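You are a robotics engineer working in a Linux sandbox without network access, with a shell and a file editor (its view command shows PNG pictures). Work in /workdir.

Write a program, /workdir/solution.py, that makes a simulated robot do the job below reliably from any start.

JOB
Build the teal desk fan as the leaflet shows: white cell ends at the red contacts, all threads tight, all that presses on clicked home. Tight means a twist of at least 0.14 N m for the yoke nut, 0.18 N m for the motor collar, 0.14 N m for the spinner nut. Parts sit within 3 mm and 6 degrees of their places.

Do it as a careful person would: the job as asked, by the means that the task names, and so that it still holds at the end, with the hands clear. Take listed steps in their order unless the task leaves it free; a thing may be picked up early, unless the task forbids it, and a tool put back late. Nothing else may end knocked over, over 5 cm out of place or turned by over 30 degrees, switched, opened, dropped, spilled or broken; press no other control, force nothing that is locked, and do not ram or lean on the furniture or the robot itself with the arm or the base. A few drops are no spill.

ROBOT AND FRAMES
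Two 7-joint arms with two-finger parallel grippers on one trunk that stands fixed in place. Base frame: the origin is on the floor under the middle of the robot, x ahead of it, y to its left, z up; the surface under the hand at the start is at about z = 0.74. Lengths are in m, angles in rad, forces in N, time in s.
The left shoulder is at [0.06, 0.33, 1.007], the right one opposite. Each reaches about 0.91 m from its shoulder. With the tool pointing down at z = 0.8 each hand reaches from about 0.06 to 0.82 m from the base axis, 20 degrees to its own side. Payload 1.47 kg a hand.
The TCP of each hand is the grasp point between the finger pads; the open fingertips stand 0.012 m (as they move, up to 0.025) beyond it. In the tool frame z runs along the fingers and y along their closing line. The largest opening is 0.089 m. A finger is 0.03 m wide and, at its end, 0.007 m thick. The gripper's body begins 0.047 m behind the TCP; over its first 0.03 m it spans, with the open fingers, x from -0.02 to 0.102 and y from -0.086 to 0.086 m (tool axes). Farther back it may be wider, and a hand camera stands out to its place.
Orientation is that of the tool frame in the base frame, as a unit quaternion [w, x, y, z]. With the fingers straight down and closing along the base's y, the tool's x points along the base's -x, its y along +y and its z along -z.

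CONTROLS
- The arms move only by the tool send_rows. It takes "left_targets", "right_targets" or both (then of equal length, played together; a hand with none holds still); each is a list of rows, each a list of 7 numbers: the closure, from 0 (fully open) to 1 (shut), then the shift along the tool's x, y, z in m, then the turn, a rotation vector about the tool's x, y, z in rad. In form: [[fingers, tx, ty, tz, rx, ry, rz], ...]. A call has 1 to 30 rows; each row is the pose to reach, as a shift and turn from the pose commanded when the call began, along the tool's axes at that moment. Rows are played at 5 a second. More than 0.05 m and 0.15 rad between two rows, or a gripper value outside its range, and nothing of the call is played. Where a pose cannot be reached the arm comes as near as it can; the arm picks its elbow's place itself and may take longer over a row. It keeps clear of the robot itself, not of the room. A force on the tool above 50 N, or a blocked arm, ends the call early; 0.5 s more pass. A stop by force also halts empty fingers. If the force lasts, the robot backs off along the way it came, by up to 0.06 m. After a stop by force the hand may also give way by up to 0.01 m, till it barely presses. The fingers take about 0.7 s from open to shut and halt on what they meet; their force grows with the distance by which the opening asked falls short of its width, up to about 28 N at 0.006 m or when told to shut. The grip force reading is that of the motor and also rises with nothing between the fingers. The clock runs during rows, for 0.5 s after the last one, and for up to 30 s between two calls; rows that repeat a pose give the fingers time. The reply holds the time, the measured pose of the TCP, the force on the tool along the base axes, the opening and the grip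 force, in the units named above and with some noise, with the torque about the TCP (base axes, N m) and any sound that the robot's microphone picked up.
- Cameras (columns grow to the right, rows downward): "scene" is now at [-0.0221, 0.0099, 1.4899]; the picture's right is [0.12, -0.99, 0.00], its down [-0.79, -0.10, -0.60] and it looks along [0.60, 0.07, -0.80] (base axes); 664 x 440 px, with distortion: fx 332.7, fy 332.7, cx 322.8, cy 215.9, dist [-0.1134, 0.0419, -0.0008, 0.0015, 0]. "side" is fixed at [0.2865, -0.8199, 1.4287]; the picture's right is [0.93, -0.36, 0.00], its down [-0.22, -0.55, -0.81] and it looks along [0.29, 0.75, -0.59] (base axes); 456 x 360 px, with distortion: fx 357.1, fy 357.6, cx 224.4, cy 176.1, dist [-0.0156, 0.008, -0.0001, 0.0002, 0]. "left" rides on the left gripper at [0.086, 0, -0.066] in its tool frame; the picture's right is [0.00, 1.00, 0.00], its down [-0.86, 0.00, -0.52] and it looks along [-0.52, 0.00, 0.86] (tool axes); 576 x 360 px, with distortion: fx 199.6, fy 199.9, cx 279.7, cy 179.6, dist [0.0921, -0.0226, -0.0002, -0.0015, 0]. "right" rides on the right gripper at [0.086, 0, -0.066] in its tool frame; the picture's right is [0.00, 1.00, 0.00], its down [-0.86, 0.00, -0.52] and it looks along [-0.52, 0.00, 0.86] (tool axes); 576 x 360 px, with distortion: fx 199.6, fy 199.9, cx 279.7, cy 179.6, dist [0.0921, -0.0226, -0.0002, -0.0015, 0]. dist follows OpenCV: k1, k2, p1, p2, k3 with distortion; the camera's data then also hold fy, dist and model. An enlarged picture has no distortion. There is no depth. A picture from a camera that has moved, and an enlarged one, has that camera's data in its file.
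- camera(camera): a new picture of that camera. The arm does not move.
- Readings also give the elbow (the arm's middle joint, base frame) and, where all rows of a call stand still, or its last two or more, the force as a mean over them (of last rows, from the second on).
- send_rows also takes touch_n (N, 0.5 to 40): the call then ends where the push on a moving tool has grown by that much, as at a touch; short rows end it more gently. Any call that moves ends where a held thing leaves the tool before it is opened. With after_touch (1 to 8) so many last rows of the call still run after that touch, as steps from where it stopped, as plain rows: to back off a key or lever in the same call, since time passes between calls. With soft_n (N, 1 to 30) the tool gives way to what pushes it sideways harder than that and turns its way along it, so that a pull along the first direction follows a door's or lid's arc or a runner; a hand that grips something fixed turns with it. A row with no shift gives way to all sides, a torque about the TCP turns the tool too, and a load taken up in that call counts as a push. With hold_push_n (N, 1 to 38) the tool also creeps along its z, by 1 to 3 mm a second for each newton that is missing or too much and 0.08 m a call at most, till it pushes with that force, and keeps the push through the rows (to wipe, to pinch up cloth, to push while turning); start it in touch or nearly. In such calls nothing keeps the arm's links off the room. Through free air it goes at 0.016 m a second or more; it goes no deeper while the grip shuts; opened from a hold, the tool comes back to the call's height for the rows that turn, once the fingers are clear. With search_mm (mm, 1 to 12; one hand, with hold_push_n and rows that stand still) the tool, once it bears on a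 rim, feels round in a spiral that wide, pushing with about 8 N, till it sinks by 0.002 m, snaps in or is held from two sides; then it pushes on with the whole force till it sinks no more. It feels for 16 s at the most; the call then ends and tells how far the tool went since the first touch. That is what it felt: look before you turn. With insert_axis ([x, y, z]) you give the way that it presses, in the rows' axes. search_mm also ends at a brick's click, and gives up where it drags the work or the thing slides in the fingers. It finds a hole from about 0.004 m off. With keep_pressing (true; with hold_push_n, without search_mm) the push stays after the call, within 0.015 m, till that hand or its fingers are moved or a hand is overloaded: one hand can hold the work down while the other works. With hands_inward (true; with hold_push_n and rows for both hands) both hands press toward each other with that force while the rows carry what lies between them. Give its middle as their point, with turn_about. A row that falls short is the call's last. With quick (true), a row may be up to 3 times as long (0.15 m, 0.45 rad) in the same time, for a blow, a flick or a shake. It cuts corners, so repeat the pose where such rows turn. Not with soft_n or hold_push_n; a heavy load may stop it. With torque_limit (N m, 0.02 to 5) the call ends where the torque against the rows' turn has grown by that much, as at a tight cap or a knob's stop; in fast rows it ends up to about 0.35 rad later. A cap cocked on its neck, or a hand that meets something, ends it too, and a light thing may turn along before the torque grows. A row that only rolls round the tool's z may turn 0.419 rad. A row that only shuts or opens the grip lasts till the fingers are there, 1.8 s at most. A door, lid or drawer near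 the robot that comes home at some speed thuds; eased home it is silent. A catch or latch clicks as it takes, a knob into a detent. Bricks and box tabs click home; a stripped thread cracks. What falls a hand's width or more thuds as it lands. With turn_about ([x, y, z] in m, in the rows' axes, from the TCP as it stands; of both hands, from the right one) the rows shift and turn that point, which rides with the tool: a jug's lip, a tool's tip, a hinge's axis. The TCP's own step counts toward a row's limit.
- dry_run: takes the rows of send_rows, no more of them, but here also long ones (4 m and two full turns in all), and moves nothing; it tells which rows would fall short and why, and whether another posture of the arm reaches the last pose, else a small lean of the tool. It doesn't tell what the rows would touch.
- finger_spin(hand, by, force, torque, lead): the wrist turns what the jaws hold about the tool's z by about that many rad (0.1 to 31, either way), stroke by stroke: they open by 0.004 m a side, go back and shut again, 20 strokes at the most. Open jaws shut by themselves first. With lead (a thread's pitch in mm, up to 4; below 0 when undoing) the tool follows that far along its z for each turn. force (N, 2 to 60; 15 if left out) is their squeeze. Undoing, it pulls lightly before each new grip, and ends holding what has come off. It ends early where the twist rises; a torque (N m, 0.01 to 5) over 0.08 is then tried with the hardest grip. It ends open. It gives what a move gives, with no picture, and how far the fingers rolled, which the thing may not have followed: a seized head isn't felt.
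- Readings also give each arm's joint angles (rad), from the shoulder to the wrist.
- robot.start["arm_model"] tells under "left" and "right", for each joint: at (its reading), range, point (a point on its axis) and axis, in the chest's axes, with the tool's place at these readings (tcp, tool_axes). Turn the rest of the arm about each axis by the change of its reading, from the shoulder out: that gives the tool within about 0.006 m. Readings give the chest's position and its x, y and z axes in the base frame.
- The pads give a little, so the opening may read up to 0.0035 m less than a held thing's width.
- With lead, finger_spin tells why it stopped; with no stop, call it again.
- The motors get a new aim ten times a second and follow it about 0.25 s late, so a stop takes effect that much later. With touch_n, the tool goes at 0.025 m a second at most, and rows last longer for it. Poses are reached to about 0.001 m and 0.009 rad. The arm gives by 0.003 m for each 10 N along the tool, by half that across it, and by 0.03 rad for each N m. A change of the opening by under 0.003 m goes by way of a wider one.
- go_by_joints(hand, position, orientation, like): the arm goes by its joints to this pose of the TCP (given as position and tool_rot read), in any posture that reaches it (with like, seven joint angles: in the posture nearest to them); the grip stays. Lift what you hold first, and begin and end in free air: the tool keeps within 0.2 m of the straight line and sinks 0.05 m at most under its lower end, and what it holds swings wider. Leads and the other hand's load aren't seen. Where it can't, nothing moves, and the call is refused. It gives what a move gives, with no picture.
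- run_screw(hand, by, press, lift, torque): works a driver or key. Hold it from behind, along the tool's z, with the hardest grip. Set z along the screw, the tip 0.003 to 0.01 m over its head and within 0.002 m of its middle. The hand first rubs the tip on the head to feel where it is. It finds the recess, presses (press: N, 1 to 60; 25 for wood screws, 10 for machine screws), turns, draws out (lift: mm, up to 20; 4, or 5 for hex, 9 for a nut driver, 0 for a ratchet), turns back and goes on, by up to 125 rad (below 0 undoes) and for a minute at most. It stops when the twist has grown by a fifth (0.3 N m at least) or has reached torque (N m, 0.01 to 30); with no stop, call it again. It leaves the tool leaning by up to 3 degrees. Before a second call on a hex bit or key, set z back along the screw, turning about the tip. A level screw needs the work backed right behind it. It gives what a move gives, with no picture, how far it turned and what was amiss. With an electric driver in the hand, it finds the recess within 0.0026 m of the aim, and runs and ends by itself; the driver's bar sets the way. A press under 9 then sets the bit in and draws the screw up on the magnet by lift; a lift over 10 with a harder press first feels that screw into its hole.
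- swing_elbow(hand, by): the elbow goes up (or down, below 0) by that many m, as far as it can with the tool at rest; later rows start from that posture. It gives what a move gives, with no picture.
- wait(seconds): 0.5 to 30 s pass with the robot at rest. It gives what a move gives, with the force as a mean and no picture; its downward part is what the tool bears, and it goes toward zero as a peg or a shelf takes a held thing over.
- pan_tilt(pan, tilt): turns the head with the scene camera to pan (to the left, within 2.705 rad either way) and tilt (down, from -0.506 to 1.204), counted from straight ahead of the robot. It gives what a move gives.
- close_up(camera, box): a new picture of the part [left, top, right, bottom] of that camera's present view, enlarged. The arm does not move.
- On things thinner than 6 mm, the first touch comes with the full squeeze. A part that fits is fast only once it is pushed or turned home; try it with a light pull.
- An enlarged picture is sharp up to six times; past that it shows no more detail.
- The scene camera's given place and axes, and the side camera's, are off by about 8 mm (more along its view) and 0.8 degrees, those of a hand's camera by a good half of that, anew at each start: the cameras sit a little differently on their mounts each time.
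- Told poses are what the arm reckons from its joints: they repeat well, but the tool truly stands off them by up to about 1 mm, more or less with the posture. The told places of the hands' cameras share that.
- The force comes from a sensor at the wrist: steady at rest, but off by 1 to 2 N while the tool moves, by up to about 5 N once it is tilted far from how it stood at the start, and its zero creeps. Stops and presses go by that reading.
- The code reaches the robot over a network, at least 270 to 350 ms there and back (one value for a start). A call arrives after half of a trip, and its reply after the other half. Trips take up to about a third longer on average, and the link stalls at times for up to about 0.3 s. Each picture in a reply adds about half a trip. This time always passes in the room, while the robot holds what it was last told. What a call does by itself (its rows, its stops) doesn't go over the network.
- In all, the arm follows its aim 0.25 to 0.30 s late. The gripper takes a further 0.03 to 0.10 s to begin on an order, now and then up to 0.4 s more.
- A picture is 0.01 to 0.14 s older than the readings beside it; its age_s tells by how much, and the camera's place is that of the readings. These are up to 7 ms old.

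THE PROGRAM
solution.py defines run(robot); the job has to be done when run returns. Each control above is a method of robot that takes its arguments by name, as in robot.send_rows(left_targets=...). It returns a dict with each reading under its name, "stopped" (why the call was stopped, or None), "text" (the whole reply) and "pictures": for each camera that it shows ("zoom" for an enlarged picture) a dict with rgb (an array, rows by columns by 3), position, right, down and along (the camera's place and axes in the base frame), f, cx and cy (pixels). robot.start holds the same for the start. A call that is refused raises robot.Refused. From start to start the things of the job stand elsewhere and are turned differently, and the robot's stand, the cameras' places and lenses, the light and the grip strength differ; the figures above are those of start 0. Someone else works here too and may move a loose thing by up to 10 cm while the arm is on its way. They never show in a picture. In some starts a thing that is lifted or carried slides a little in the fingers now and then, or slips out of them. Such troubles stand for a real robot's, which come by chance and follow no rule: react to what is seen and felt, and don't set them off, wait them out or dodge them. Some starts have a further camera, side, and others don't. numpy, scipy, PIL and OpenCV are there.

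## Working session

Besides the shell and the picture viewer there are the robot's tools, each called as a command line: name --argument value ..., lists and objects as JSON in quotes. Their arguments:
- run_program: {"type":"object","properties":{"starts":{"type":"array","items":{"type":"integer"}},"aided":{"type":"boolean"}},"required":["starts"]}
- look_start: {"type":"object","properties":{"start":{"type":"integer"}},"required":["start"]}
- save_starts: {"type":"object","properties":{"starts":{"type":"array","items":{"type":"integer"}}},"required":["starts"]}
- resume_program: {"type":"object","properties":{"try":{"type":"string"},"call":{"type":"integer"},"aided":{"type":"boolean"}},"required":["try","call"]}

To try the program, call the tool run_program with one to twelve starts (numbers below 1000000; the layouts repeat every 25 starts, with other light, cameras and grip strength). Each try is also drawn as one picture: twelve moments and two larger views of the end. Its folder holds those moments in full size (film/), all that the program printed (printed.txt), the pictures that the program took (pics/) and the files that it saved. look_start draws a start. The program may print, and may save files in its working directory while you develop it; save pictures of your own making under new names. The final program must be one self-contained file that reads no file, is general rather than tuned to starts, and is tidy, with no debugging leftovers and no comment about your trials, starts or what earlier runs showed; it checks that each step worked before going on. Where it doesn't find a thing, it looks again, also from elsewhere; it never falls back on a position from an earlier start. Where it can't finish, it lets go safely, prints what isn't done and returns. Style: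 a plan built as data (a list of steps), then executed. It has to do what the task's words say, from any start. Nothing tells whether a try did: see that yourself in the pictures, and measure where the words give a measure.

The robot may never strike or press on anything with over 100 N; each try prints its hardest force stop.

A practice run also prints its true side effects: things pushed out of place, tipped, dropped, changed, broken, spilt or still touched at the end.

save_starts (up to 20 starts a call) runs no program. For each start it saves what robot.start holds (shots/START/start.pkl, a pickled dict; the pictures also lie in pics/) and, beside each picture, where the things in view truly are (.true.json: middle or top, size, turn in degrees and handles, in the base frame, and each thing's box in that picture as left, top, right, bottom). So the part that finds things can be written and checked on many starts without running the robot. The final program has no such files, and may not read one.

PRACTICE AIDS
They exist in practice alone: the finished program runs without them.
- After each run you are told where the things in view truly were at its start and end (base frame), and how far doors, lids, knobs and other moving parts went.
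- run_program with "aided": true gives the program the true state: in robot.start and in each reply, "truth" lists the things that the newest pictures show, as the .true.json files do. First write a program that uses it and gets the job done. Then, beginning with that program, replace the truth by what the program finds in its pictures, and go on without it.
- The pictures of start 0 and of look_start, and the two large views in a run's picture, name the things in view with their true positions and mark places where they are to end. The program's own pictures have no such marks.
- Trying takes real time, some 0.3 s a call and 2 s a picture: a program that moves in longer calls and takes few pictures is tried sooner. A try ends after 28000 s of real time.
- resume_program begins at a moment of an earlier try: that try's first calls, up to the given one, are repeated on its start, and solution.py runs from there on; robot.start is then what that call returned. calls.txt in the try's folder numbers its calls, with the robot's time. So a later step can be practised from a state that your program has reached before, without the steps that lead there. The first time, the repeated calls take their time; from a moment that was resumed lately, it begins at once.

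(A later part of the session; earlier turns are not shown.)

run_program --starts '[145,146,147,148,149,150,151,152,153,154,155,156]'

```text
start 145: the program ran to its end; ended at 1738 s after 934 calls; force stops 0; side effects: none; picture: runs/039_start145/film.png
truly, at the start (base frame, m): desk fan base middle [0.623, 0.005, 0.75], turned -92.0 degrees; steel weight middle [0.445, -0.191, 0.75], turned -146.0 degrees; steel weight middle [0.747, -0.207, 0.75], turned 49.0 degrees; fan yoke middle [0.65, -0.278, 0.795], turned -107.0 degrees; fan drum middle [0.668, 0.205, 0.766], turned -95.0 degrees; fan motor middle [0.731, -0.105, 0.767], turned -89.0 degrees; desk fan impeller middle [0.502, 0.413, 0.749], turned 93.0 degrees; fan cell middle [0.54, -0.18, 0.754], turned -105.0 degrees; fan cell middle [0.666, -0.104, 0.749], turned -169.0 degrees; dial board middle [0.574, -0.408, 0.758], turned -151.0 degrees; base shell middle [0.441, 0.115, 0.765], turned 29.0 degrees; control knob middle [0.512, -0.093, 0.747], turned 141.0 degrees; control knob middle [0.423, -0.032, 0.747], turned 151.0 degrees; yoke nut middle [0.369, -0.299, 0.748], turned 6.0 degrees; pivot clip middle [0.777, -0.089, 0.747], turned 129.0 degrees; pivot clip middle [0.575, -0.469, 0.747], turned -105.0 degrees
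truly, at the end (base frame, m): desk fan base middle [0.408, 0.078, 0.75], turned -91.0 degrees; steel weight middle [0.423, 0.129, 0.754], turned -91.0 degrees; steel weight middle [0.42, 0.027, 0.754], turned -91.0 degrees; fan yoke middle [0.422, 0.078, 0.829], turned -91.0 degrees; fan drum middle [0.422, 0.078, 0.866], turned -91.0 degrees; fan motor middle [0.731, -0.105, 0.767], turned -89.0 degrees; desk fan impeller middle [0.502, 0.413, 0.749], turned 93.0 degrees; fan cell middle [0.438, 0.077, 0.757], turned -91.0 degrees; fan cell middle [0.404, 0.078, 0.758], turned -91.0 degrees; dial board middle [0.366, 0.079, 0.766], turned -91.0 degrees; base shell middle [0.408, 0.078, 0.772], turned -91.0 degrees; control knob middle [0.366, 0.057, 0.782], turned 140.0 degrees; control knob middle [0.367, 0.101, 0.782], turned 60.0 degrees; yoke nut middle [0.422, 0.078, 0.788], turned 62.0 degrees; pivot clip middle [0.424, 0.154, 0.887], turned -91.0 degrees; pivot clip middle [0.499, 0.106, 0.747], turned -116.0 degrees
base: the shell has slipped out of the fingers
weight: the weight1 is not where it was seen
clip: the clip2 has slipped out of the fingers
clip: the clip2 does not lie as it seemed to
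clip: the clip2 cannot be reached
clip: the clip2 does not lie as it seemed to
clip: the clip1 has slipped out of the fingers
clip: the clip2 cannot be reached
clip: the clip2 cannot be reached
clip: the clip2 cannot be reached
clip: the clip2 cannot be reached
clip: the clip2 cannot be reached
clip: the clip2 cannot be reached
clip: the clip2 cannot be reached
clip: the clip2 cannot be reached
clip: the clip2 cannot be reached
clip: the clip2 cannot be reached
clip: the clip2 cannot be reached
clip: the clip2 cannot be reached
clip: the clip2 cannot be reached
clip: the clip2 cannot be reached
clip: the clip2 cannot be reached
clip: the clip2 cannot be reached
clip: the clip2 cannot be reached
clip: the clip2 cannot be reached
clip: the clip2 cannot be reached
clip: the clip2 cannot be reached
Not done: clip, motor, motor collar, impeller, spinner nut, yoke square on the shell, grille, cap.
calls 934 real 2811 cpu 475

start 146: the program ran to its end; ended at 1373 s after 757 calls; force stops 0; side effects: none; picture: runs/039_start146/film.png
truly, at the start (base frame, m): desk fan base middle [0.61, 0.172, 0.75], turned -73.0 degrees; steel weight middle [0.489, 0.228, 0.75], turned -15.0 degrees; steel weight middle [0.523, -0.069, 0.75], turned 124.0 degrees; fan yoke middle [0.762, -0.097, 0.795], turned -87.0 degrees; fan drum middle [0.736, 0.366, 0.766], turned -89.0 degrees; fan motor middle [0.396, 0.07, 0.767], turned 99.0 degrees; desk fan impeller middle [0.51, 0.572, 0.749], turned 110.0 degrees; fan cell middle [0.549, 0.025, 0.755], turned -88.0 degrees; fan cell middle [0.515, 0.024, 0.755], turned -88.0 degrees; dial board middle [0.622, -0.047, 0.758], turned 178.0 degrees; base shell middle [0.53, 0.383, 0.765], turned 81.0 degrees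; control knob middle [0.757, 0.016, 0.747], turned 134.0 degrees; control knob middle [0.488, 0.146, 0.747], turned -150.0 degrees; yoke nut middle [0.77, -0.245, 0.748], turned 59.0 degrees; pivot clip middle [0.584, -0.17, 0.747], turned 152.0 degrees; pivot clip middle [0.351, -0.116, 0.747], turned -83.0 degrees
truly, at the end (base frame, m): desk fan base middle [0.412, 0.006, 0.75], turned -91.0 degrees; steel weight middle [0.428, 0.056, 0.754], turned -91.0 degrees; steel weight middle [0.425, -0.045, 0.754], turned 88.0 degrees; fan yoke middle [0.426, 0.006, 0.829], turned -92.0 degrees; fan drum middle [0.426, 0.007, 0.866], turned -91.0 degrees; fan motor middle [0.426, 0.007, 0.871], turned 89.0 degrees; desk fan impeller middle [0.426, 0.007, 0.88], turned 97.0 degrees; fan cell middle [0.442, 0.005, 0.758], turned -91.0 degrees; fan cell middle [0.408, 0.006, 0.757], turned -91.0 degrees; dial board middle [0.37, 0.007, 0.766], turned 89.0 degrees; base shell middle [0.412, 0.006, 0.772], turned -91.0 degrees; control knob middle [0.37, -0.015, 0.782], turned -152.0 degrees; control knob middle [0.371, 0.029, 0.782], turned -76.0 degrees; yoke nut middle [0.426, 0.006, 0.788], turned 108.0 degrees; pivot clip middle [0.424, -0.07, 0.887], turned -91.0 degrees; pivot clip middle [0.429, 0.082, 0.887], turned -91.0 degrees
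base: the base is no longer under the hand as it seemed to be
drum: the drum has slipped out of the fingers
All steps are done.
calls 757 real 2250 cpu 91

start 147: the program ran to its end; ended at 1249 s after 687 calls; force stops 0; side effects: none; picture: runs/039_start147/film.png
truly, at the start (base frame, m): desk fan base middle [0.406, 0.024, 0.75], turned -170.0 degrees; steel weight middle [0.428, -0.383, 0.75], turned -31.0 degrees; steel weight middle [0.669, -0.413, 0.75], turned -101.0 degrees; fan yoke middle [0.751, -0.383, 0.795], turned -87.0 degrees; fan drum middle [0.669, 0.161, 0.766], turned -1.0 degrees; fan motor middle [0.633, 0.05, 0.767], turned -123.0 degrees; desk fan impeller middle [0.647, 0.352, 0.749], turned -152.0 degrees; fan cell middle [0.727, -0.115, 0.749], turned 135.0 degrees; fan cell middle [0.642, -0.112, 0.749], turned 80.0 degrees; dial board middle [0.862, -0.398, 0.758], turned 92.0 degrees; base shell middle [0.435, 0.203, 0.765], turned 13.0 degrees; control knob middle [0.66, -0.266, 0.747], turned -73.0 degrees; control knob middle [0.428, -0.186, 0.747], turned -143.0 degrees; yoke nut middle [0.752, -0.183, 0.748], turned -6.0 degrees; pivot clip middle [0.803, -0.384, 0.747], turned -2.0 degrees; pivot clip middle [0.682, -0.477, 0.747], turned 141.0 degrees
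truly, at the end (base frame, m): desk fan base middle [0.41, 0.006, 0.75], turned -91.0 degrees; steel weight middle [0.425, 0.057, 0.754], turned 89.0 degrees; steel weight middle [0.423, -0.046, 0.754], turned -91.0 degrees; fan yoke middle [0.425, 0.006, 0.829], turned -92.0 degrees; fan drum middle [0.425, 0.005, 0.866], turned 88.0 degrees; fan motor middle [0.425, 0.005, 0.871], turned -92.0 degrees; desk fan impeller middle [0.425, 0.005, 0.88], turned -119.0 degrees; fan cell middle [0.406, 0.006, 0.757], turned -91.0 degrees; fan cell middle [0.44, 0.006, 0.758], turned -91.0 degrees; dial board middle [0.368, 0.007, 0.766], turned 89.0 degrees; base shell middle [0.41, 0.006, 0.772], turned -91.0 degrees; control knob middle [0.368, -0.015, 0.782], turned -89.0 degrees; control knob middle [0.369, 0.029, 0.782], turned -159.0 degrees; yoke nut middle [0.424, 0.006, 0.788], turned -40.0 degrees; pivot clip middle [0.427, 0.082, 0.887], turned 88.0 degrees; pivot clip middle [0.422, -0.07, 0.887], turned -92.0 degrees
All steps are done.
calls 687 real 2062 cpu 75

start 148: the program ran to its end; ended at 1336 s after 737 calls; force stops 0; side effects: none; picture: runs/039_start148/film.png
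truly, at the start (base frame, m): desk fan base middle [0.561, 0.079, 0.75], turned -91.0 degrees; steel weight middle [0.722, -0.037, 0.75], turned -102.0 degrees; steel weight middle [0.414, -0.233, 0.75], turned -82.0 degrees; fan yoke middle [0.749, -0.173, 0.795], turned -96.0 degrees; fan drum middle [0.743, 0.183, 0.766], turned -87.0 degrees; fan motor middle [0.694, -0.239, 0.767], turned 39.0 degrees; desk fan impeller middle [0.573, 0.47, 0.749], turned -129.0 degrees; fan cell middle [0.542, -0.171, 0.749], turned 45.0 degrees; fan cell middle [0.383, -0.127, 0.749], turned -71.0 degrees; dial board middle [0.445, -0.296, 0.758], turned -39.0 degrees; base shell middle [0.535, 0.275, 0.765], turned 72.0 degrees; control knob middle [0.408, 0.004, 0.747], turned -86.0 degrees; control knob middle [0.639, -0.21, 0.747], turned -20.0 degrees; yoke nut middle [0.539, -0.275, 0.748], turned -48.0 degrees; pivot clip middle [0.741, -0.292, 0.747], turned 175.0 degrees; pivot clip middle [0.387, 0.071, 0.747], turned -28.0 degrees
truly, at the end (base frame, m): desk fan base middle [0.497, 0.062, 0.75], turned -91.0 degrees; steel weight middle [0.511, 0.011, 0.754], turned 89.0 degrees; steel weight middle [0.511, 0.112, 0.754], turned -90.0 degrees; fan yoke middle [0.511, 0.062, 0.829], turned -91.0 degrees; fan drum middle [0.51, 0.063, 0.866], turned -91.0 degrees; fan motor middle [0.51, 0.063, 0.871], turned 88.0 degrees; desk fan impeller middle [0.511, 0.063, 0.88], turned -118.0 degrees; fan cell middle [0.527, 0.061, 0.758], turned -91.0 degrees; fan cell middle [0.493, 0.062, 0.758], turned -91.0 degrees; dial board middle [0.455, 0.062, 0.766], turned -91.0 degrees; base shell middle [0.497, 0.062, 0.772], turned -91.0 degrees; control knob middle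 [0.455, 0.084, 0.782], turned -42.0 degrees; control knob middle [0.454, 0.04, 0.782], turned -36.0 degrees; yoke nut middle [0.511, 0.062, 0.788], turned 9.0 degrees; pivot clip middle [0.512, 0.138, 0.887], turned -91.0 degrees; pivot clip middle [0.509, -0.014, 0.887], turned -91.0 degrees
base: the base has slipped out of the fingers
All steps are done.
calls 737 real 2194 cpu 80

start 149: the program ran to its end; ended at 1610 s after 896 calls; force stops 0; side effects: none; picture: runs/039_start149/film.png
truly, at the start (base frame, m): desk fan base middle [0.603, 0.005, 0.75], turned -90.0 degrees; steel weight middle [0.524, -0.321, 0.75], turned -40.0 degrees; steel weight middle [0.635, -0.121, 0.75], turned 34.0 degrees; fan yoke middle [0.759, -0.307, 0.795], turned -91.0 degrees; fan drum middle [0.712, 0.215, 0.766], turned -88.0 degrees; fan motor middle [0.81, -0.377, 0.767], turned -46.0 degrees; desk fan impeller middle [0.408, 0.41, 0.749], turned 176.0 degrees; fan cell middle [0.523, -0.17, 0.755], turned 170.0 degrees; fan cell middle [0.44, 0.067, 0.749], turned 5.0 degrees; dial board middle [0.609, -0.363, 0.758], turned -171.0 degrees; base shell middle [0.39, 0.186, 0.765], turned 175.0 degrees; control knob middle [0.539, -0.384, 0.747], turned 7.0 degrees; control knob middle [0.699, -0.214, 0.747], turned 53.0 degrees; yoke nut middle [0.776, -0.065, 0.748], turned 170.0 degrees; pivot clip middle [0.672, -0.431, 0.747], turned 142.0 degrees; pivot clip middle [0.723, -0.15, 0.747], turned 136.0 degrees
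truly, at the end (base frame, m): desk fan base middle [0.413, 0.003, 0.75], turned -92.0 degrees; steel weight middle [0.429, 0.053, 0.754], turned 88.0 degrees; steel weight middle [0.425, -0.049, 0.754], turned 88.0 degrees; fan yoke middle [0.427, 0.002, 0.829], turned -92.0 degrees; fan drum middle [0.427, 0.003, 0.866], turned -92.0 degrees; fan motor middle [0.427, 0.003, 0.871], turned 87.0 degrees; desk fan impeller middle [0.427, 0.003, 0.88], turned 168.0 degrees; fan cell middle [0.443, 0.002, 0.758], turned -92.0 degrees; fan cell middle [0.409, 0.003, 0.758], turned -91.0 degrees; dial board middle [0.371, 0.004, 0.766], turned -92.0 degrees; base shell middle [0.413, 0.003, 0.772], turned -92.0 degrees; control knob middle [0.372, 0.026, 0.782], turned 5.0 degrees; control knob middle [0.37, -0.018, 0.782], turned 22.0 degrees; yoke nut middle [0.427, 0.002, 0.788], turned -148.0 degrees; pivot clip middle [0.43, 0.078, 0.887], turned -93.0 degrees; pivot clip middle [0.424, -0.073, 0.887], turned -92.0 degrees
cell: the fingers did not get the cell2
cell: the fingers did not get the cell2
motor: the motor has slipped out of the fingers
motor: the motor has slipped out of the fingers
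motor: the fingers did not get the motor
motor: the motor is no longer under the hand as it seemed to be
All steps are done.
calls 896 real 2585 cpu 160

start 150: the program ran to its end; ended at 1872 s after 793 calls; force stops 0; side effects: none; picture: runs/039_start150/film.png
truly, at the start (base frame, m): desk fan base middle [0.594, -0.018, 0.75], turned -94.0 degrees; steel weight middle [0.637, -0.136, 0.75], turned -124.0 degrees; steel weight middle [0.579, -0.302, 0.75], turned 80.0 degrees; fan yoke middle [0.866, -0.342, 0.795], turned -89.0 degrees; fan drum middle [0.697, 0.224, 0.766], turned 176.0 degrees; fan motor middle [0.71, -0.287, 0.767], turned -166.0 degrees; desk fan impeller middle [0.517, 0.428, 0.749], turned 20.0 degrees; fan cell middle [0.632, -0.239, 0.755], turned -171.0 degrees; fan cell middle [0.406, -0.198, 0.749], turned -156.0 degrees; dial board middle [0.432, -0.3, 0.758], turned -84.0 degrees; base shell middle [0.483, 0.202, 0.765], turned 8.0 degrees; control knob middle [0.517, -0.174, 0.747], turned 124.0 degrees; control knob middle [0.762, -0.014, 0.747], turned -97.0 degrees; yoke nut middle [0.706, -0.148, 0.748], turned 92.0 degrees; pivot clip middle [0.749, -0.223, 0.747], turned 104.0 degrees; pivot clip middle [0.745, -0.356, 0.747], turned 61.0 degrees
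truly, at the end (base frame, m): desk fan base middle [0.405, 0.006, 0.75], turned -91.0 degrees; steel weight middle [0.419, 0.057, 0.754], turned -91.0 degrees; steel weight middle [0.418, -0.045, 0.754], turned -91.0 degrees; fan yoke middle [0.428, 0.005, 0.831], turned -91.0 degrees; fan drum middle [0.433, 0.005, 0.867], turned -91.0 degrees; fan motor middle [0.481, 0.018, 0.861], turned 131.0 degrees; desk fan impeller middle [0.517, 0.428, 0.749], turned 20.0 degrees; fan cell middle [0.435, 0.006, 0.758], turned -91.0 degrees; fan cell middle [0.401, 0.006, 0.757], turned -91.0 degrees; dial board middle [0.363, 0.007, 0.766], turned -91.0 degrees; base shell middle [0.405, 0.006, 0.772], turned -91.0 degrees; control knob middle [0.363, 0.029, 0.782], turned 108.0 degrees; control knob middle [0.362, -0.015, 0.782], turned -101.0 degrees; yoke nut middle [0.419, 0.006, 0.788], turned 120.0 degrees; pivot clip middle [0.439, 0.081, 0.888], turned 89.0 degrees; pivot clip middle [0.436, -0.071, 0.888], turned 89.0 degrees
weight: the weight1 has slipped out of the fingers
cell: the fingers did not get the cell2
cell: the fingers did not get the cell2
shell: the shell is no longer under the hand as it seemed to be
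shell: the shell is not where it was seen
motor: the motor has slipped out of the fingers
motor: the motor cannot be reached
motor: the motor cannot be reached
motor: the motor cannot be reached
motor: the motor cannot be reached
motor: the motor does not lie as it seemed to
motor: the motor does not lie as it seemed to
motor: the motor cannot be reached
motor: the motor does not lie as it seemed to
motor: the motor does not lie as it seemed to
motor: the motor cannot be reached
motor: the motor does not lie as it seemed to
motor: the motor cannot be reached
~~~~~^^^^^^
  File "solution.py", line 2858, in dev_carry_out
    return _carry_out(builder, step)
  File "solution.py", line 2327, in carry_out
    self.recover(step)
    ~~~~~~~~~~~~^^^^^^
  File "solution.py", line 2354, in recover
    self.fetch(part)
    ~~~~~~~~~~^^^^^^
  File "solution.py", line 2263, in fetch
    self.park_both()
    ~~~~~~~~~~~~~~^^
  File "solution.py", line 1922, in park_both
    self.park(arm)
    ~~~~~~~~~^^^^^
  File "solution.py", line 1918, in park
    self.travel(arm, arm.rest)
    ~~~~~~~~~~~^^^^^^^^^^^^^^^
  File "solution.py", line 1913, in travel
    self.check(arm, arm.swing(T))
                    ~~~~~~~~~^^^
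  File "solution.py", line 1192, in swing
    reply = self.note(self.robot.go_by_joints(
                      ~~~~~~~~~~~~~~~~~~~~~~~^
        hand=self.side, position=raised(T, -self.rise)[:3, 3].tolist(),
        ^^^^^^^^^^^^^^^^^^^^^^^^^^^^^^^^^^^^^^^^^^^^^^^^^^^^^^^^^^^^^^^
        orientation=[float(v) for v in (w, x, y, z)], like=joints.tolist()))
        ^^^^^^^^^^^^^^^^^^^^^^^^^^^^^^^^^^^^^^^^^^^^^^^^^^^^^^^^^^^^^^^^^^^
  File "solution.py", line 2798, in call
    raise KeyboardInterrupt('too long')
KeyboardInterrupt: too long

calls 794 real 3343 cpu 1096

start 151: the program ran to its end; ended at 1239 s after 684 calls; force stops 0; side effects: none; picture: runs/039_start151/film.png
truly, at the start (base frame, m): desk fan base middle [0.571, -0.009, 0.75], turned -94.0 degrees; steel weight middle [0.702, -0.409, 0.75], turned 174.0 degrees; steel weight middle [0.406, 0.037, 0.75], turned -132.0 degrees; fan yoke middle [0.773, -0.391, 0.795], turned -87.0 degrees; fan drum middle [0.738, 0.213, 0.766], turned 92.0 degrees; fan motor middle [0.566, 0.157, 0.767], turned 15.0 degrees; desk fan impeller middle [0.545, 0.393, 0.749], turned 138.0 degrees; fan cell middle [0.599, -0.235, 0.749], turned 102.0 degrees; fan cell middle [0.393, -0.166, 0.749], turned -138.0 degrees; dial board middle [0.414, -0.371, 0.758], turned 95.0 degrees; base shell middle [0.438, 0.185, 0.765], turned 109.0 degrees; control knob middle [0.696, -0.153, 0.747], turned -68.0 degrees; control knob middle [0.45, -0.285, 0.747], turned 176.0 degrees; yoke nut middle [0.694, -0.023, 0.748], turned -101.0 degrees; pivot clip middle [0.795, -0.28, 0.747], turned -3.0 degrees; pivot clip middle [0.537, -0.284, 0.747], turned -48.0 degrees
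truly, at the end (base frame, m): desk fan base middle [0.525, 0.003, 0.75], turned -92.0 degrees; steel weight middle [0.537, -0.049, 0.754], turned -93.0 degrees; steel weight middle [0.541, 0.053, 0.754], turned -92.0 degrees; fan yoke middle [0.539, 0.002, 0.829], turned -93.0 degrees; fan drum middle [0.539, 0.002, 0.866], turned 87.0 degrees; fan motor middle [0.539, 0.003, 0.871], turned -94.0 degrees; desk fan impeller middle [0.539, 0.002, 0.88], turned 96.0 degrees; fan cell middle [0.555, 0.001, 0.758], turned -93.0 degrees; fan cell middle [0.521, 0.003, 0.757], turned -92.0 degrees; dial board middle [0.483, 0.004, 0.766], turned 88.0 degrees; base shell middle [0.525, 0.003, 0.772], turned -92.0 degrees; control knob middle [0.482, -0.018, 0.782], turned -39.0 degrees; control knob middle [0.484, 0.026, 0.782], turned 173.0 degrees; yoke nut middle [0.539, 0.002, 0.788], turned -76.0 degrees; pivot clip middle [0.535, -0.074, 0.887], turned 87.0 degrees; pivot clip middle [0.544, 0.078, 0.887], turned 86.0 degrees
All steps are done.
calls 684 real 2024 cpu 70

start 152: the program ran to its end; ended at 1349 s after 744 calls; force stops 0; side effects: none; picture: runs/039_start152/film.png
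truly, at the start (base frame, m): desk fan base middle [0.476, 0.121, 0.75], turned 177.0 degrees; steel weight middle [0.904, -0.269, 0.75], turned -32.0 degrees; steel weight middle [0.815, -0.231, 0.75], turned 1.0 degrees; fan yoke middle [0.776, -0.274, 0.795], turned -90.0 degrees; fan drum middle [0.748, 0.27, 0.766], turned -89.0 degrees; fan motor middle [0.62, -0.197, 0.767], turned -104.0 degrees; desk fan impeller middle [0.506, 0.322, 0.749], turned 32.0 degrees; fan cell middle [0.601, -0.126, 0.749], turned -89.0 degrees; fan cell middle [0.518, -0.086, 0.755], turned -92.0 degrees; dial board middle [0.391, -0.004, 0.758], turned 13.0 degrees; base shell middle [0.712, 0.046, 0.765], turned -107.0 degrees; control knob middle [0.42, -0.074, 0.747], turned 136.0 degrees; control knob middle [0.547, -0.178, 0.747], turned -168.0 degrees; yoke nut middle [0.593, 0.057, 0.748], turned -106.0 degrees; pivot clip middle [0.516, 0.021, 0.747], turned 62.0 degrees; pivot clip middle [0.492, -0.313, 0.747], turned 8.0 degrees
truly, at the end (base frame, m): desk fan base middle [0.407, 0.031, 0.75], turned -91.0 degrees; steel weight middle [0.419, -0.021, 0.754], turned 88.0 degrees; steel weight middle [0.422, 0.081, 0.754], turned 89.0 degrees; fan yoke middle [0.42, 0.031, 0.829], turned -92.0 degrees; fan drum middle [0.42, 0.031, 0.866], turned -92.0 degrees; fan motor middle [0.42, 0.031, 0.871], turned -92.0 degrees; desk fan impeller middle [0.42, 0.031, 0.88], turned 25.0 degrees; fan cell middle [0.403, 0.031, 0.757], turned -91.0 degrees; fan cell middle [0.437, 0.03, 0.758], turned -91.0 degrees; dial board middle [0.365, 0.032, 0.766], turned 89.0 degrees; base shell middle [0.407, 0.031, 0.772], turned -91.0 degrees; control knob middle [0.365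, 0.054, 0.782], turned 45.0 degrees; control knob middle [0.364, 0.01, 0.782], turned 176.0 degrees; yoke nut middle [0.421, 0.031, 0.788], turned -19.0 degrees; pivot clip middle [0.418, -0.045, 0.887], turned 88.0 degrees; pivot clip middle [0.422, 0.107, 0.887], turned 88.0 degrees
weight: the fingers did not get the weight1
All steps are done.
calls 744 real 2171 cpu 87

start 153: the program ran to its end; ended at 1330 s after 709 calls; force stops 0; side effects: none; picture: runs/039_start153/film.png
truly, at the start (base frame, m): desk fan base middle [0.597, -0.029, 0.75], turned -88.0 degrees; steel weight middle [0.668, -0.178, 0.75], turned -53.0 degrees; steel weight middle [0.399, -0.113, 0.75], turned -110.0 degrees; fan yoke middle [0.796, -0.363, 0.795], turned -91.0 degrees; fan drum middle [0.711, 0.195, 0.766], turned 77.0 degrees; fan motor middle [0.692, -0.331, 0.767], turned 160.0 degrees; desk fan impeller middle [0.429, 0.361, 0.749], turned -150.0 degrees; fan cell middle [0.477, -0.263, 0.749], turned -30.0 degrees; fan cell middle [0.591, -0.322, 0.749], turned -40.0 degrees; dial board middle [0.737, -0.506, 0.758], turned 66.0 degrees; base shell middle [0.478, 0.134, 0.765], turned -4.0 degrees; control knob middle [0.487, -0.073, 0.747], turned 128.0 degrees; control knob middle [0.702, -0.054, 0.747], turned -23.0 degrees; yoke nut middle [0.777, 0.043, 0.748], turned -147.0 degrees; pivot clip middle [0.548, -0.403, 0.747], turned 119.0 degrees; pivot clip middle [0.581, -0.506, 0.747], turned 158.0 degrees
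truly, at the end (base frame, m): desk fan base middle [0.399, 0.016, 0.75], turned -91.0 degrees; steel weight middle [0.412, -0.035, 0.754], turned 89.0 degrees; steel weight middle [0.414, 0.067, 0.754], turned -91.0 degrees; fan yoke middle [0.413, 0.016, 0.829], turned -94.0 degrees; fan drum middle [0.413, 0.016, 0.866], turned 86.0 degrees; fan motor middle [0.413, 0.017, 0.871], turned 85.0 degrees; desk fan impeller middle [0.413, 0.017, 0.88], turned -122.0 degrees; fan cell middle [0.395, 0.016, 0.758], turned -91.0 degrees; fan cell middle [0.429, 0.015, 0.757], turned -91.0 degrees; dial board middle [0.357, 0.017, 0.766], turned -91.0 degrees; base shell middle [0.399, 0.016, 0.772], turned -91.0 degrees; control knob middle [0.357, 0.039, 0.782], turned 143.0 degrees; control knob middle [0.356, -0.005, 0.782], turned -55.0 degrees; yoke nut middle [0.413, 0.016, 0.788], turned -76.0 degrees; pivot clip middle [0.418, 0.091, 0.887], turned -95.0 degrees; pivot clip middle [0.407, -0.06, 0.887], turned -94.0 degrees
All steps are done.
calls 709 real 2150 cpu 69

start 154: the program ran to its end; ended at 1300 s after 710 calls; force stops 0; side effects: none; picture: runs/039_start154/film.png
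truly, at the start (base frame, m): desk fan base middle [0.595, -0.009, 0.75], turned -92.0 degrees; steel weight middle [0.61, -0.129, 0.75], turned 27.0 degrees; steel weight middle [0.587, -0.251, 0.75], turned -102.0 degrees; fan yoke middle [0.754, -0.367, 0.795], turned -96.0 degrees; fan drum middle [0.687, 0.175, 0.766], turned -77.0 degrees; fan motor middle [0.704, -0.047, 0.767], turned 76.0 degrees; desk fan impeller middle [0.423, 0.392, 0.749], turned 50.0 degrees; fan cell middle [0.55, -0.181, 0.755], turned -90.0 degrees; fan cell middle [0.405, -0.114, 0.749], turned 90.0 degrees; dial board middle [0.631, -0.452, 0.758], turned 165.0 degrees; base shell middle [0.378, 0.138, 0.765], turned 88.0 degrees; control knob middle [0.766, -0.2, 0.747], turned 136.0 degrees; control knob middle [0.635, -0.302, 0.747], turned 172.0 degrees; yoke nut middle [0.335, -0.163, 0.748], turned 136.0 degrees; pivot clip middle [0.497, -0.329, 0.747], turned -119.0 degrees; pivot clip middle [0.358, -0.305, 0.747], turned 2.0 degrees
truly, at the end (base frame, m): desk fan base middle [0.529, 0.0, 0.75], turned -92.0 degrees; steel weight middle [0.544, 0.05, 0.754], turned 88.0 degrees; steel weight middle [0.54, -0.051, 0.754], turned -93.0 degrees; fan yoke middle [0.543, -0.001, 0.829], turned -93.0 degrees; fan drum middle [0.543, -0.001, 0.866], turned -92.0 degrees; fan motor middle [0.543, 0.0, 0.871], turned 87.0 degrees; desk fan impeller middle [0.544, 0.0, 0.88], turned -132.0 degrees; fan cell middle [0.559, -0.001, 0.758], turned -93.0 degrees; fan cell middle [0.525, 0.001, 0.758], turned -92.0 degrees; dial board middle [0.487, 0.002, 0.766], turned 88.0 degrees; base shell middle [0.529, 0.0, 0.772], turned -92.0 degrees; control knob middle [0.486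, -0.02, 0.782], turned 43.0 degrees; control knob middle [0.488, 0.024, 0.782], turned -160.0 degrees; yoke nut middle [0.543, 0.0, 0.788], turned 162.0 degrees; pivot clip middle [0.54, -0.076, 0.887], turned -93.0 degrees; pivot clip middle [0.547, 0.075, 0.887], turned 87.0 degrees
weight: the weight1 has slipped out of the fingers
shell: the shell is no longer under the hand as it seemed to be
All steps are done.
calls 710 real 2166 cpu 77

start 155: the program ran to its end; ended at 1354 s after 735 calls; force stops 0; side effects: none; picture: runs/039_start155/film.png
truly, at the start (base frame, m): desk fan base middle [0.618, -0.059, 0.75], turned -2.0 degrees; steel weight middle [0.619, -0.203, 0.75], turned 90.0 degrees; steel weight middle [0.575, -0.291, 0.75], turned 102.0 degrees; fan yoke middle [0.739, -0.403, 0.795], turned -76.0 degrees; fan drum middle [0.676, 0.119, 0.766], turned 93.0 degrees; fan motor middle [0.628, -0.336, 0.767], turned 58.0 degrees; desk fan impeller middle [0.585, 0.342, 0.749], turned -28.0 degrees; fan cell middle [0.541, -0.201, 0.755], turned -95.0 degrees; fan cell middle [0.379, -0.205, 0.749], turned 56.0 degrees; dial board middle [0.405, -0.335, 0.758], turned 46.0 degrees; base shell middle [0.466, 0.058, 0.765], turned 90.0 degrees; control knob middle [0.782, -0.144, 0.747], turned -5.0 degrees; control knob middle [0.435, -0.161, 0.747], turned 45.0 degrees; yoke nut middle [0.393, -0.437, 0.748], turned -154.0 degrees; pivot clip middle [0.905, -0.342, 0.747], turned -54.0 degrees; pivot clip middle [0.468, -0.048, 0.747], turned -68.0 degrees
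truly, at the end (base frame, m): desk fan base middle [0.407, 0.059, 0.75], turned -92.0 degrees; steel weight middle [0.423, 0.109, 0.754], turned 88.0 degrees; steel weight middle [0.419, 0.007, 0.754], turned -92.0 degrees; fan yoke middle [0.42, 0.059, 0.829], turned -93.0 degrees; fan drum middle [0.42, 0.059, 0.866], turned 87.0 degrees; fan motor middle [0.42, 0.059, 0.871], turned 86.0 degrees; desk fan impeller middle [0.42, 0.059, 0.88], turned -47.0 degrees; fan cell middle [0.437, 0.058, 0.757], turned -92.0 degrees; fan cell middle [0.403, 0.059, 0.758], turned -92.0 degrees; dial board middle [0.365, 0.06, 0.766], turned 88.0 degrees; base shell middle [0.407, 0.059, 0.772], turned -92.0 degrees; control knob middle [0.364, 0.038, 0.782], turned -23.0 degrees; control knob middle [0.365, 0.082, 0.782], turned 13.0 degrees; yoke nut middle [0.421, 0.058, 0.788], turned -82.0 degrees; pivot clip middle [0.424, 0.135, 0.887], turned -93.0 degrees; pivot clip middle [0.417, -0.017, 0.887], turned -93.0 degrees
All steps are done.
calls 735 real 2179 cpu 75

start 156: the program ran to its end; ended at 1227 s after 707 calls; force stops 0; side effects: none; picture: runs/039_start156/film.png
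truly, at the start (base frame, m): desk fan base middle [0.594, 0.073, 0.75], turned -160.0 degrees; steel weight middle [0.732, -0.099, 0.75], turned -4.0 degrees; steel weight middle [0.626, -0.213, 0.75], turned 60.0 degrees; fan yoke middle [0.709, -0.305, 0.795], turned -90.0 degrees; fan drum middle [0.725, 0.289, 0.766], turned -75.0 degrees; fan motor middle [0.552, -0.074, 0.767], turned -158.0 degrees; desk fan impeller middle [0.491, 0.41, 0.749], turned 107.0 degrees; fan cell middle [0.654, -0.147, 0.749], turned 6.0 degrees; fan cell middle [0.422, -0.007, 0.755], turned -70.0 degrees; dial board middle [0.514, -0.351, 0.758], turned -41.0 degrees; base shell middle [0.518, 0.255, 0.765], turned 4.0 degrees; control knob middle [0.467, -0.232, 0.747], turned 98.0 degrees; control knob middle [0.408, 0.127, 0.747], turned -102.0 degrees; yoke nut middle [0.633, -0.071, 0.748], turned 151.0 degrees; pivot clip middle [0.545, -0.265, 0.747], turned -144.0 degrees; pivot clip middle [0.408, -0.298, 0.747], turned 98.0 degrees
truly, at the end (base frame, m): desk fan base middle [0.305, 0.002, 0.75], turned -91.0 degrees; steel weight middle [0.319, 0.053, 0.754], turned 89.0 degrees; steel weight middle [0.318, -0.049, 0.754], turned 89.0 degrees; fan yoke middle [0.319, 0.001, 0.829], turned -91.0 degrees; fan drum middle [0.319, 0.001, 0.866], turned -91.0 degrees; fan motor middle [0.319, 0.001, 0.871], turned -91.0 degrees; desk fan impeller middle [0.319, 0.001, 0.88], turned 97.0 degrees; fan cell middle [0.301, 0.002, 0.758], turned -91.0 degrees; fan cell middle [0.335, 0.001, 0.758], turned -91.0 degrees; dial board middle [0.263, 0.002, 0.766], turned -91.0 degrees; base shell middle [0.305, 0.002, 0.772], turned -91.0 degrees; control knob middle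 [0.262, -0.02, 0.782], turned 82.0 degrees; control knob middle [0.263, 0.024, 0.782], turned -72.0 degrees; yoke nut middle [0.319, 0.001, 0.788], turned 179.0 degrees; pivot clip middle [0.317, -0.075, 0.887], turned -91.0 degrees; pivot clip middle [0.321, 0.077, 0.887], turned -92.0 degrees
All steps are done.
calls 707 real 2049 cpu 74
```

View /workdir/runs/039_start145/film.png

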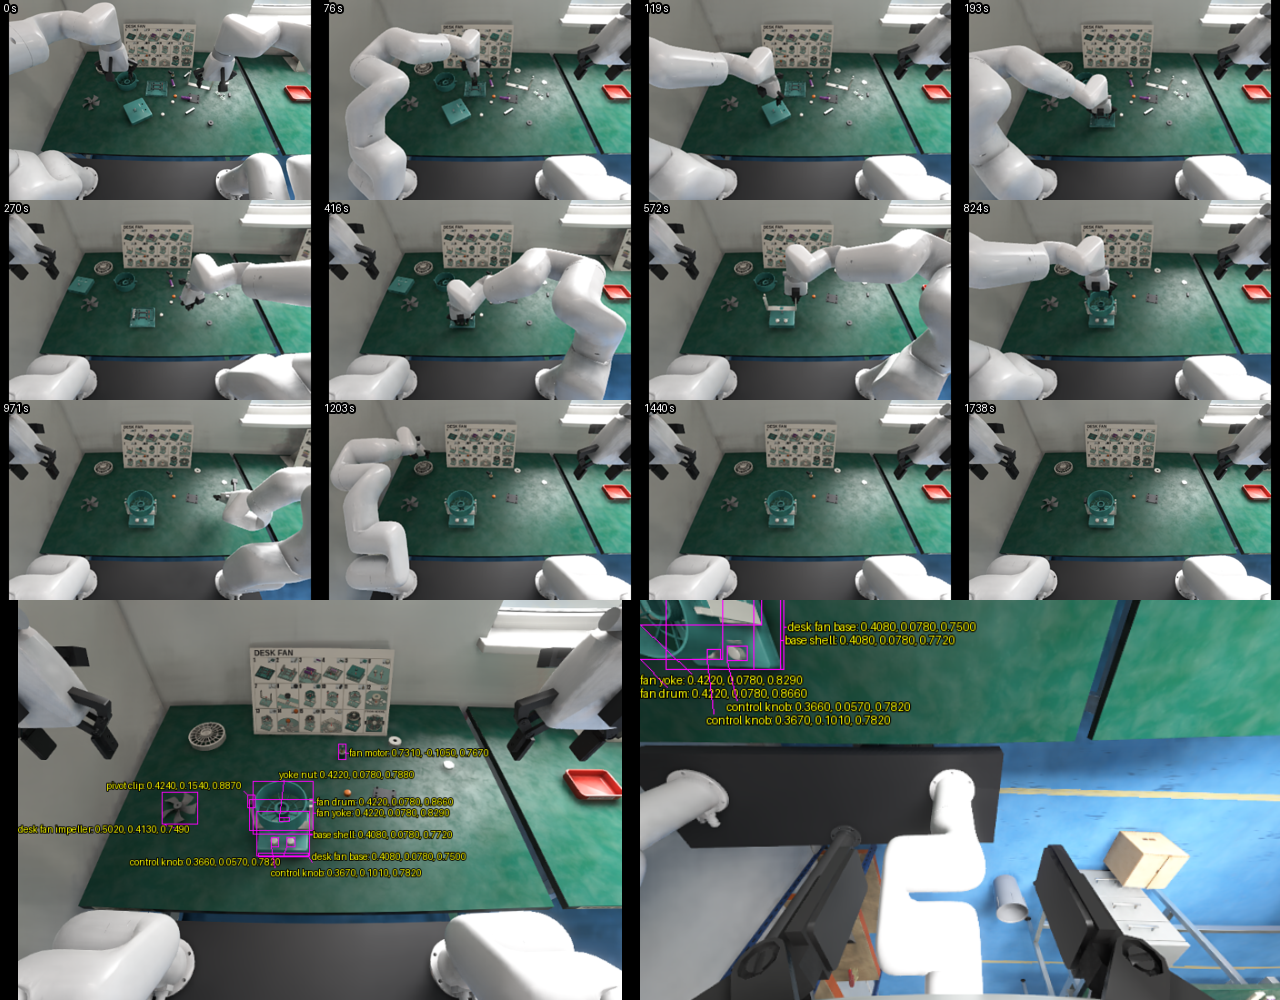

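View /workdir/runs/039_start150/film.png

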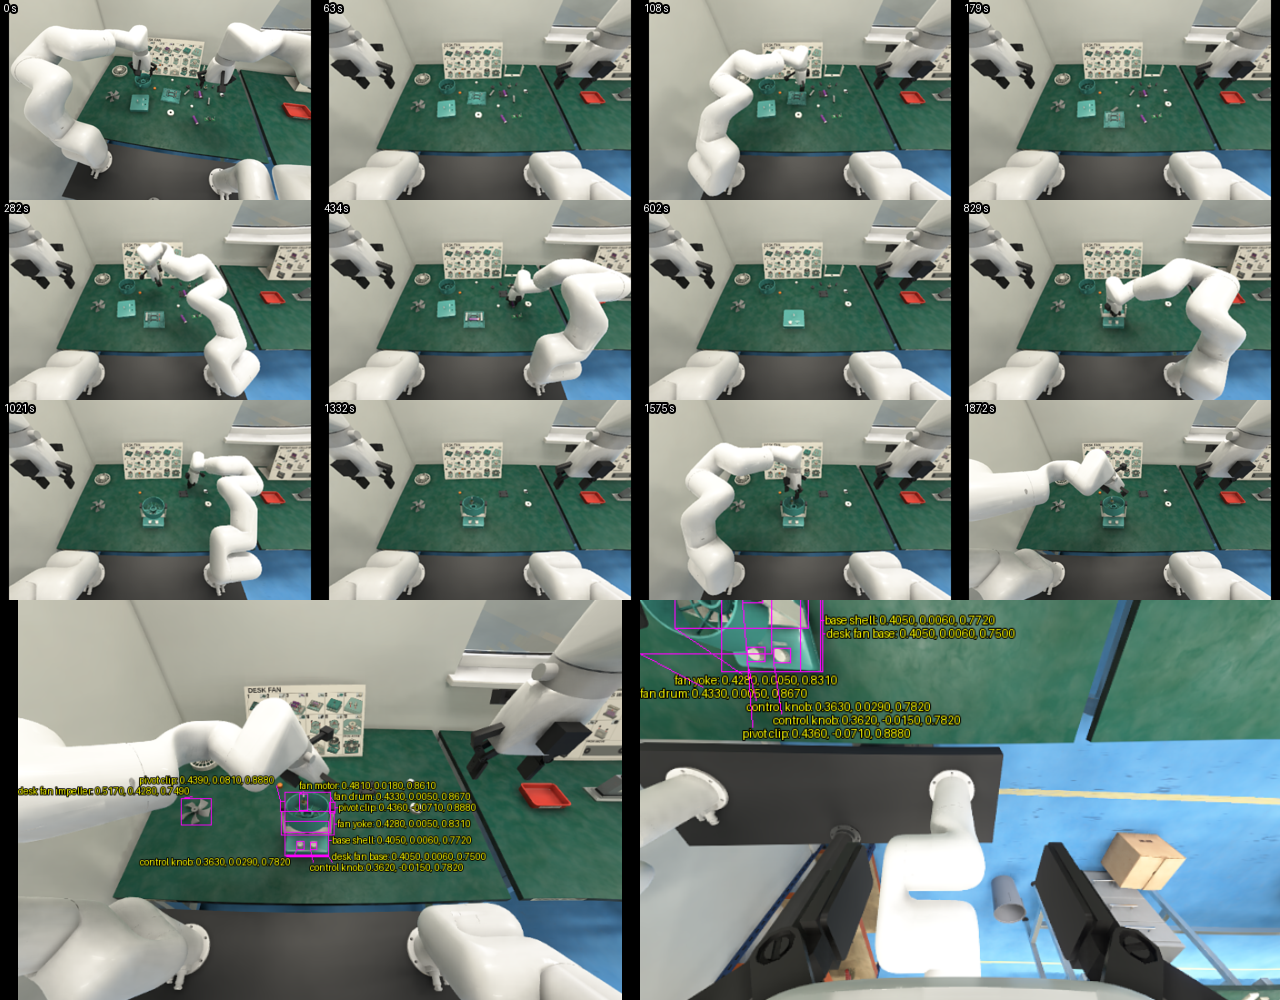

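```bash
cd /workdir; awk '/=== STEP 14/,/=== STEP 17/' runs/039_start145/log.txt | grep -vE "SWUNG \[|REFUSED|press|CHANGES" | cut -c1-170 | head -56; echo; awk '/=== STEP 16/,/=== STEP 17/' runs/039_start150/log.txt | grep -vE "SWUNG \[|REFUSED|CHANGES" | cut -c1-170 | head -40
```

```text
[480 824s] === STEP 14 clip 
[484 830s] spot clip2 0.88 #112
[486 833s] last look clip2 0.83 1.00 [ 0.16 -0.48  0.    0.    0.   -5.09] #113
[488 837s] shut clip2 30.80 31.00 [ 0.3  0.3 -0.2] None 
[491 843s] TROUBLE the clip2 has slipped out of the fingers  
[500 848s] candidates clip2 [(0.57, array([0.84, 0.04, 0.75])), (0.57, array([ 0.51, -0.45,  0.75])), (0.61, array([ 0.65, -0.37,  0.76]))] 
[504 862s] VIEWS clip2 [0.85 0.34 0.76] 0.06 #115
[504 862s] on mat clip2 0.28 0.42 [0.85 0.33 0.75] 0.00 #116
[504 862s] on mat clip2 0.32 0.40 [0.87 0.34 0.76] 1.57 #117
[504 862s] on mat clip2 0.27 0.30 [0.86 0.33 0.75] 0.00 #118
[504 862s] on things clip2 0.67 0.49 1.00 [0.83 0.34 0.77] 1.66 #119
[509 881s] VIEWS clip2 [ 0.57 -0.46  0.75] 0.07 #120
[513 888s] VIEWS clip2 [ 0.78 -0.74  0.75] 0.10 #121
[518 898s] VIEWS clip2 [0.85 0.34 0.76] 0.06 #122
[518 898s] on mat clip2 0.36 0.44 [0.83 0.33 0.75] 0.00 #123
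[518 898s] on mat clip2 0.32 0.51 [0.84 0.33 0.75] 0.00 #124
[518 898s] on mat clip2 0.30 0.53 [0.83 0.33 0.75] 3.14 #125
[518 898s] on things clip2 0.59 0.49 1.00 [0.83 0.35 0.78] 1.80 #126
[523 917s] VIEWS clip2 [ 0.57 -0.46  0.75] 0.07 #127
[527 923s] VIEWS clip2 [ 0.78 -0.74  0.75] 0.10 #128
[532 932s] VIEWS clip2 [0.85 0.34 0.76] 0.06 #129
[532 932s] on mat clip2 0.29 0.41 [0.86 0.33 0.75] 0.00 #130
[532 932s] on mat clip2 0.29 0.47 [0.84 0.33 0.75] 0.00 #131
[532 932s] on mat clip2 0.30 0.44 [0.86 0.34 0.75] 1.57 #132
[532 932s] on things clip2 0.70 0.52 0.99 [0.83 0.34 0.76] 1.81 #133
[537 949s] VIEWS clip2 [ 0.57 -0.46  0.75] 0.07 #134
[537 949s] spot cap 0.92 #135
[541 954s] VIEWS clip2 [ 0.78 -0.74  0.75] 0.10 #136
[546 963s] VIEWS clip2 [0.84 0.04 0.75] 0.05 #137
[546 963s] on mat clip2 0.58 0.57 [0.86 0.02 0.75] 3.14 #138
[546 963s] on mat clip2 0.57 0.51 [0.86 0.01 0.75] 1.57 #139
[546 963s] on mat clip2 0.51 0.48 [0.86 0.02 0.75] 0.00 #140
[551 973s] VIEWS clip2 [ 0.51 -0.45  0.75] 0.05 #141
[555 978s] VIEWS clip2 [ 0.65 -0.37  0.76] 0.05 #142
[555 978s] spot cap 0.96 #143
[560 988s] VIEWS clip2 [0.42 0.16 0.74] 0.12 #144
[560 988s] on mat clip2 0.90 0.80 [0.5  0.11 0.75] 0.00 #145
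[560 988s] spot clip2 0.20 #146
[560 988s] on mat clip2 0.87 0.73 [0.5  0.11 0.75] 3.14 #147
[560 988s] spot clip2 0.21 #148
[560 988s] on mat clip2 0.73 0.50 [0.5  0.11 0.75] 1.57 #149
[560 988s] spot clip2 0.21 #150
[560 988s] on things clip2 0.71 0.81 1.00 [0.5  0.11 0.75] 2.99 #151
[565 1025s] triangulate clip2 0.41 [493.96 107.8  753.79] 2.98 #152
[566 1027s] TROUBLE the clip2 does not lie as it seemed to  
[574 1030s] candidates clip2 [(0.6, array([ 0.51, -0.45,  0.75])), (0.57, array([ 0.84, -0.06,  0.75])), (0.57, array([ 0.84, -0.04,  0.75]))] 
[578 1044s] VIEWS clip2 [0.83 0.07 0.75] 0.14 #154
[578 1044s] spot motor 0.85 #155
[578 1044s] spot clip1 0.88 #156
[578 1044s] on mat clip2 0.69 0.61 [0.84 0.14 0.75] 1.57 #157
[578 1044s] spot clip2 0.56 #158
[578 1044s] on mat clip2 0.67 0.63 [0.84 0.19 0.75] 1.57 #159
[578 1044s] spot clip2 0.60 #160
[578 1044s] on mat clip2 0.65 0.70 [0.84 0.08 0.75] 3.14 #161
[578 1044s] spot clip2 0.60 #162
[582 1052s] VIEWS clip2 [0.83 0.23 0.75] 0.04 #163

[590 1006s] === STEP 16 motor 
[594 1012s] spot motor 0.95 #140
[596 1016s] last look motor 0.86 1.00 [-0.37 -0.05  0.    0.    0.   -4.83] #141
[598 1021s] shut motor 21.90 22.00 [-0.8  0.1  1. ] None 
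[600 1024s] TROUBLE the motor has slipped out of the fingers  
[609 1028s] candidates motor [(0.47, array([ 0.86, -0.23,  0.75])), (0.46, array([ 0.85, -0.23,  0.75])), (0.45, array([ 0.86, -0.23,  0.75]))] 
[613 1040s] VIEWS motor [0.46 0.01 0.83] 0.19 #143
[613 1040s] on mat motor 0.39 0.43 [0.54 0.   0.77] 0.00 #144
[613 1040s] on mat motor 0.43 0.40 [0.53 0.02 0.75] 1.57 #145
[613 1040s] on mat motor 0.41 0.40 [0.52 0.02 0.75] 1.88 #146
[613 1040s] on things motor 0.80 0.62 0.95 [ 0.42 -0.05  0.78] 2.93 #147
[615 1074s] leaflet  0.60 [ 0.07 -1.84  0.    0.    0.    0.89] #148
[615 1074s] TROUBLE the motor cannot be reached  
[622 1074s] candidates motor [(0.5, array([ 0.85, -0.23,  0.75])), (0.45, array([ 0.85, -0.23,  0.75])), (0.45, array([ 0.84, -0.23,  0.75]))] 
[626 1116s] VIEWS motor [0.46 0.01 0.83] 0.19 #150
[626 1116s] on mat motor 0.43 0.40 [0.53 0.01 0.75] 1.57 #151
[626 1116s] on mat motor 0.42 0.38 [0.53 0.02 0.75] 1.57 #152
[626 1116s] on mat motor 0.42 0.32 [0.53 0.01 0.75] 1.82 #153
[626 1116s] on things motor 0.78 0.61 0.85 [0.42 0.06 0.77] 2.95 #154
[628 1150s] leaflet  0.69 [-0.02 -0.04  0.    0.    0.   -0.  ] #155
[628 1150s] TROUBLE the motor cannot be reached  
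[635 1150s] candidates motor [(0.41, array([0.87, 0.48, 0.75])), (0.38, array([0.86, 0.5 , 0.75])), (0.38, array([0.87, 0.48, 0.75]))] 
[639 1192s] VIEWS motor [0.46 0.01 0.83] 0.19 #157
[639 1192s] on mat motor 0.40 0.45 [0.54 0.   0.77] 0.00 #158
[639 1192s] on mat motor 0.43 0.38 [0.53 0.01 0.75] 1.88 #159
[639 1192s] on mat motor 0.43 0.37 [0.53 0.01 0.75] 1.82 #160
[639 1192s] on things motor 0.78 0.58 0.92 [ 0.42 -0.03  0.78] 2.53 #161
[641 1225s] leaflet  0.70 [-0.01  0.02  0.    0.    0.    0.06] #162
[641 1225s] TROUBLE the motor cannot be reached  
[648 1225s] candidates motor [(0.4, array([0.87, 0.48, 0.75])), (0.38, array([0.86, 0.5 , 0.75])), (0.38, array([0.87, 0.48, 0.75]))] 
[652 1268s] VIEWS motor [0.46 0.01 0.83] 0.19 #164
[652 1268s] on mat motor 0.39 0.42 [0.54 0.01 0.77] 0.00 #165
[652 1268s] on mat motor 0.44 0.39 [0.53 0.01 0.75] 1.88 #166
[652 1268s] on mat motor 0.43 0.42 [0.53 0.01 0.75] 1.57 #167
[652 1268s] on things motor 0.77 0.65 0.80 [0.42 0.07 0.78] 2.42 #168
[654 1301s] leaflet  0.70 [-0.02  0.02  0.    0.    0.    0.07] #169
[654 1301s] TROUBLE the motor cannot be reached  
[661 1301s] candidates motor [(0.42, array([0.87, 0.48, 0.75])), (0.38, array([0.86, 0.5 , 0.75])), (0.37, array([0.86, 0.48, 0.75]))] 
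[665 1343s] VIEWS motor [0.46 0.01 0.83] 0.19 #171
[665 1343s] on mat motor 0.43 0.40 [0.52 0.02 0.75] 1.88 #172
```

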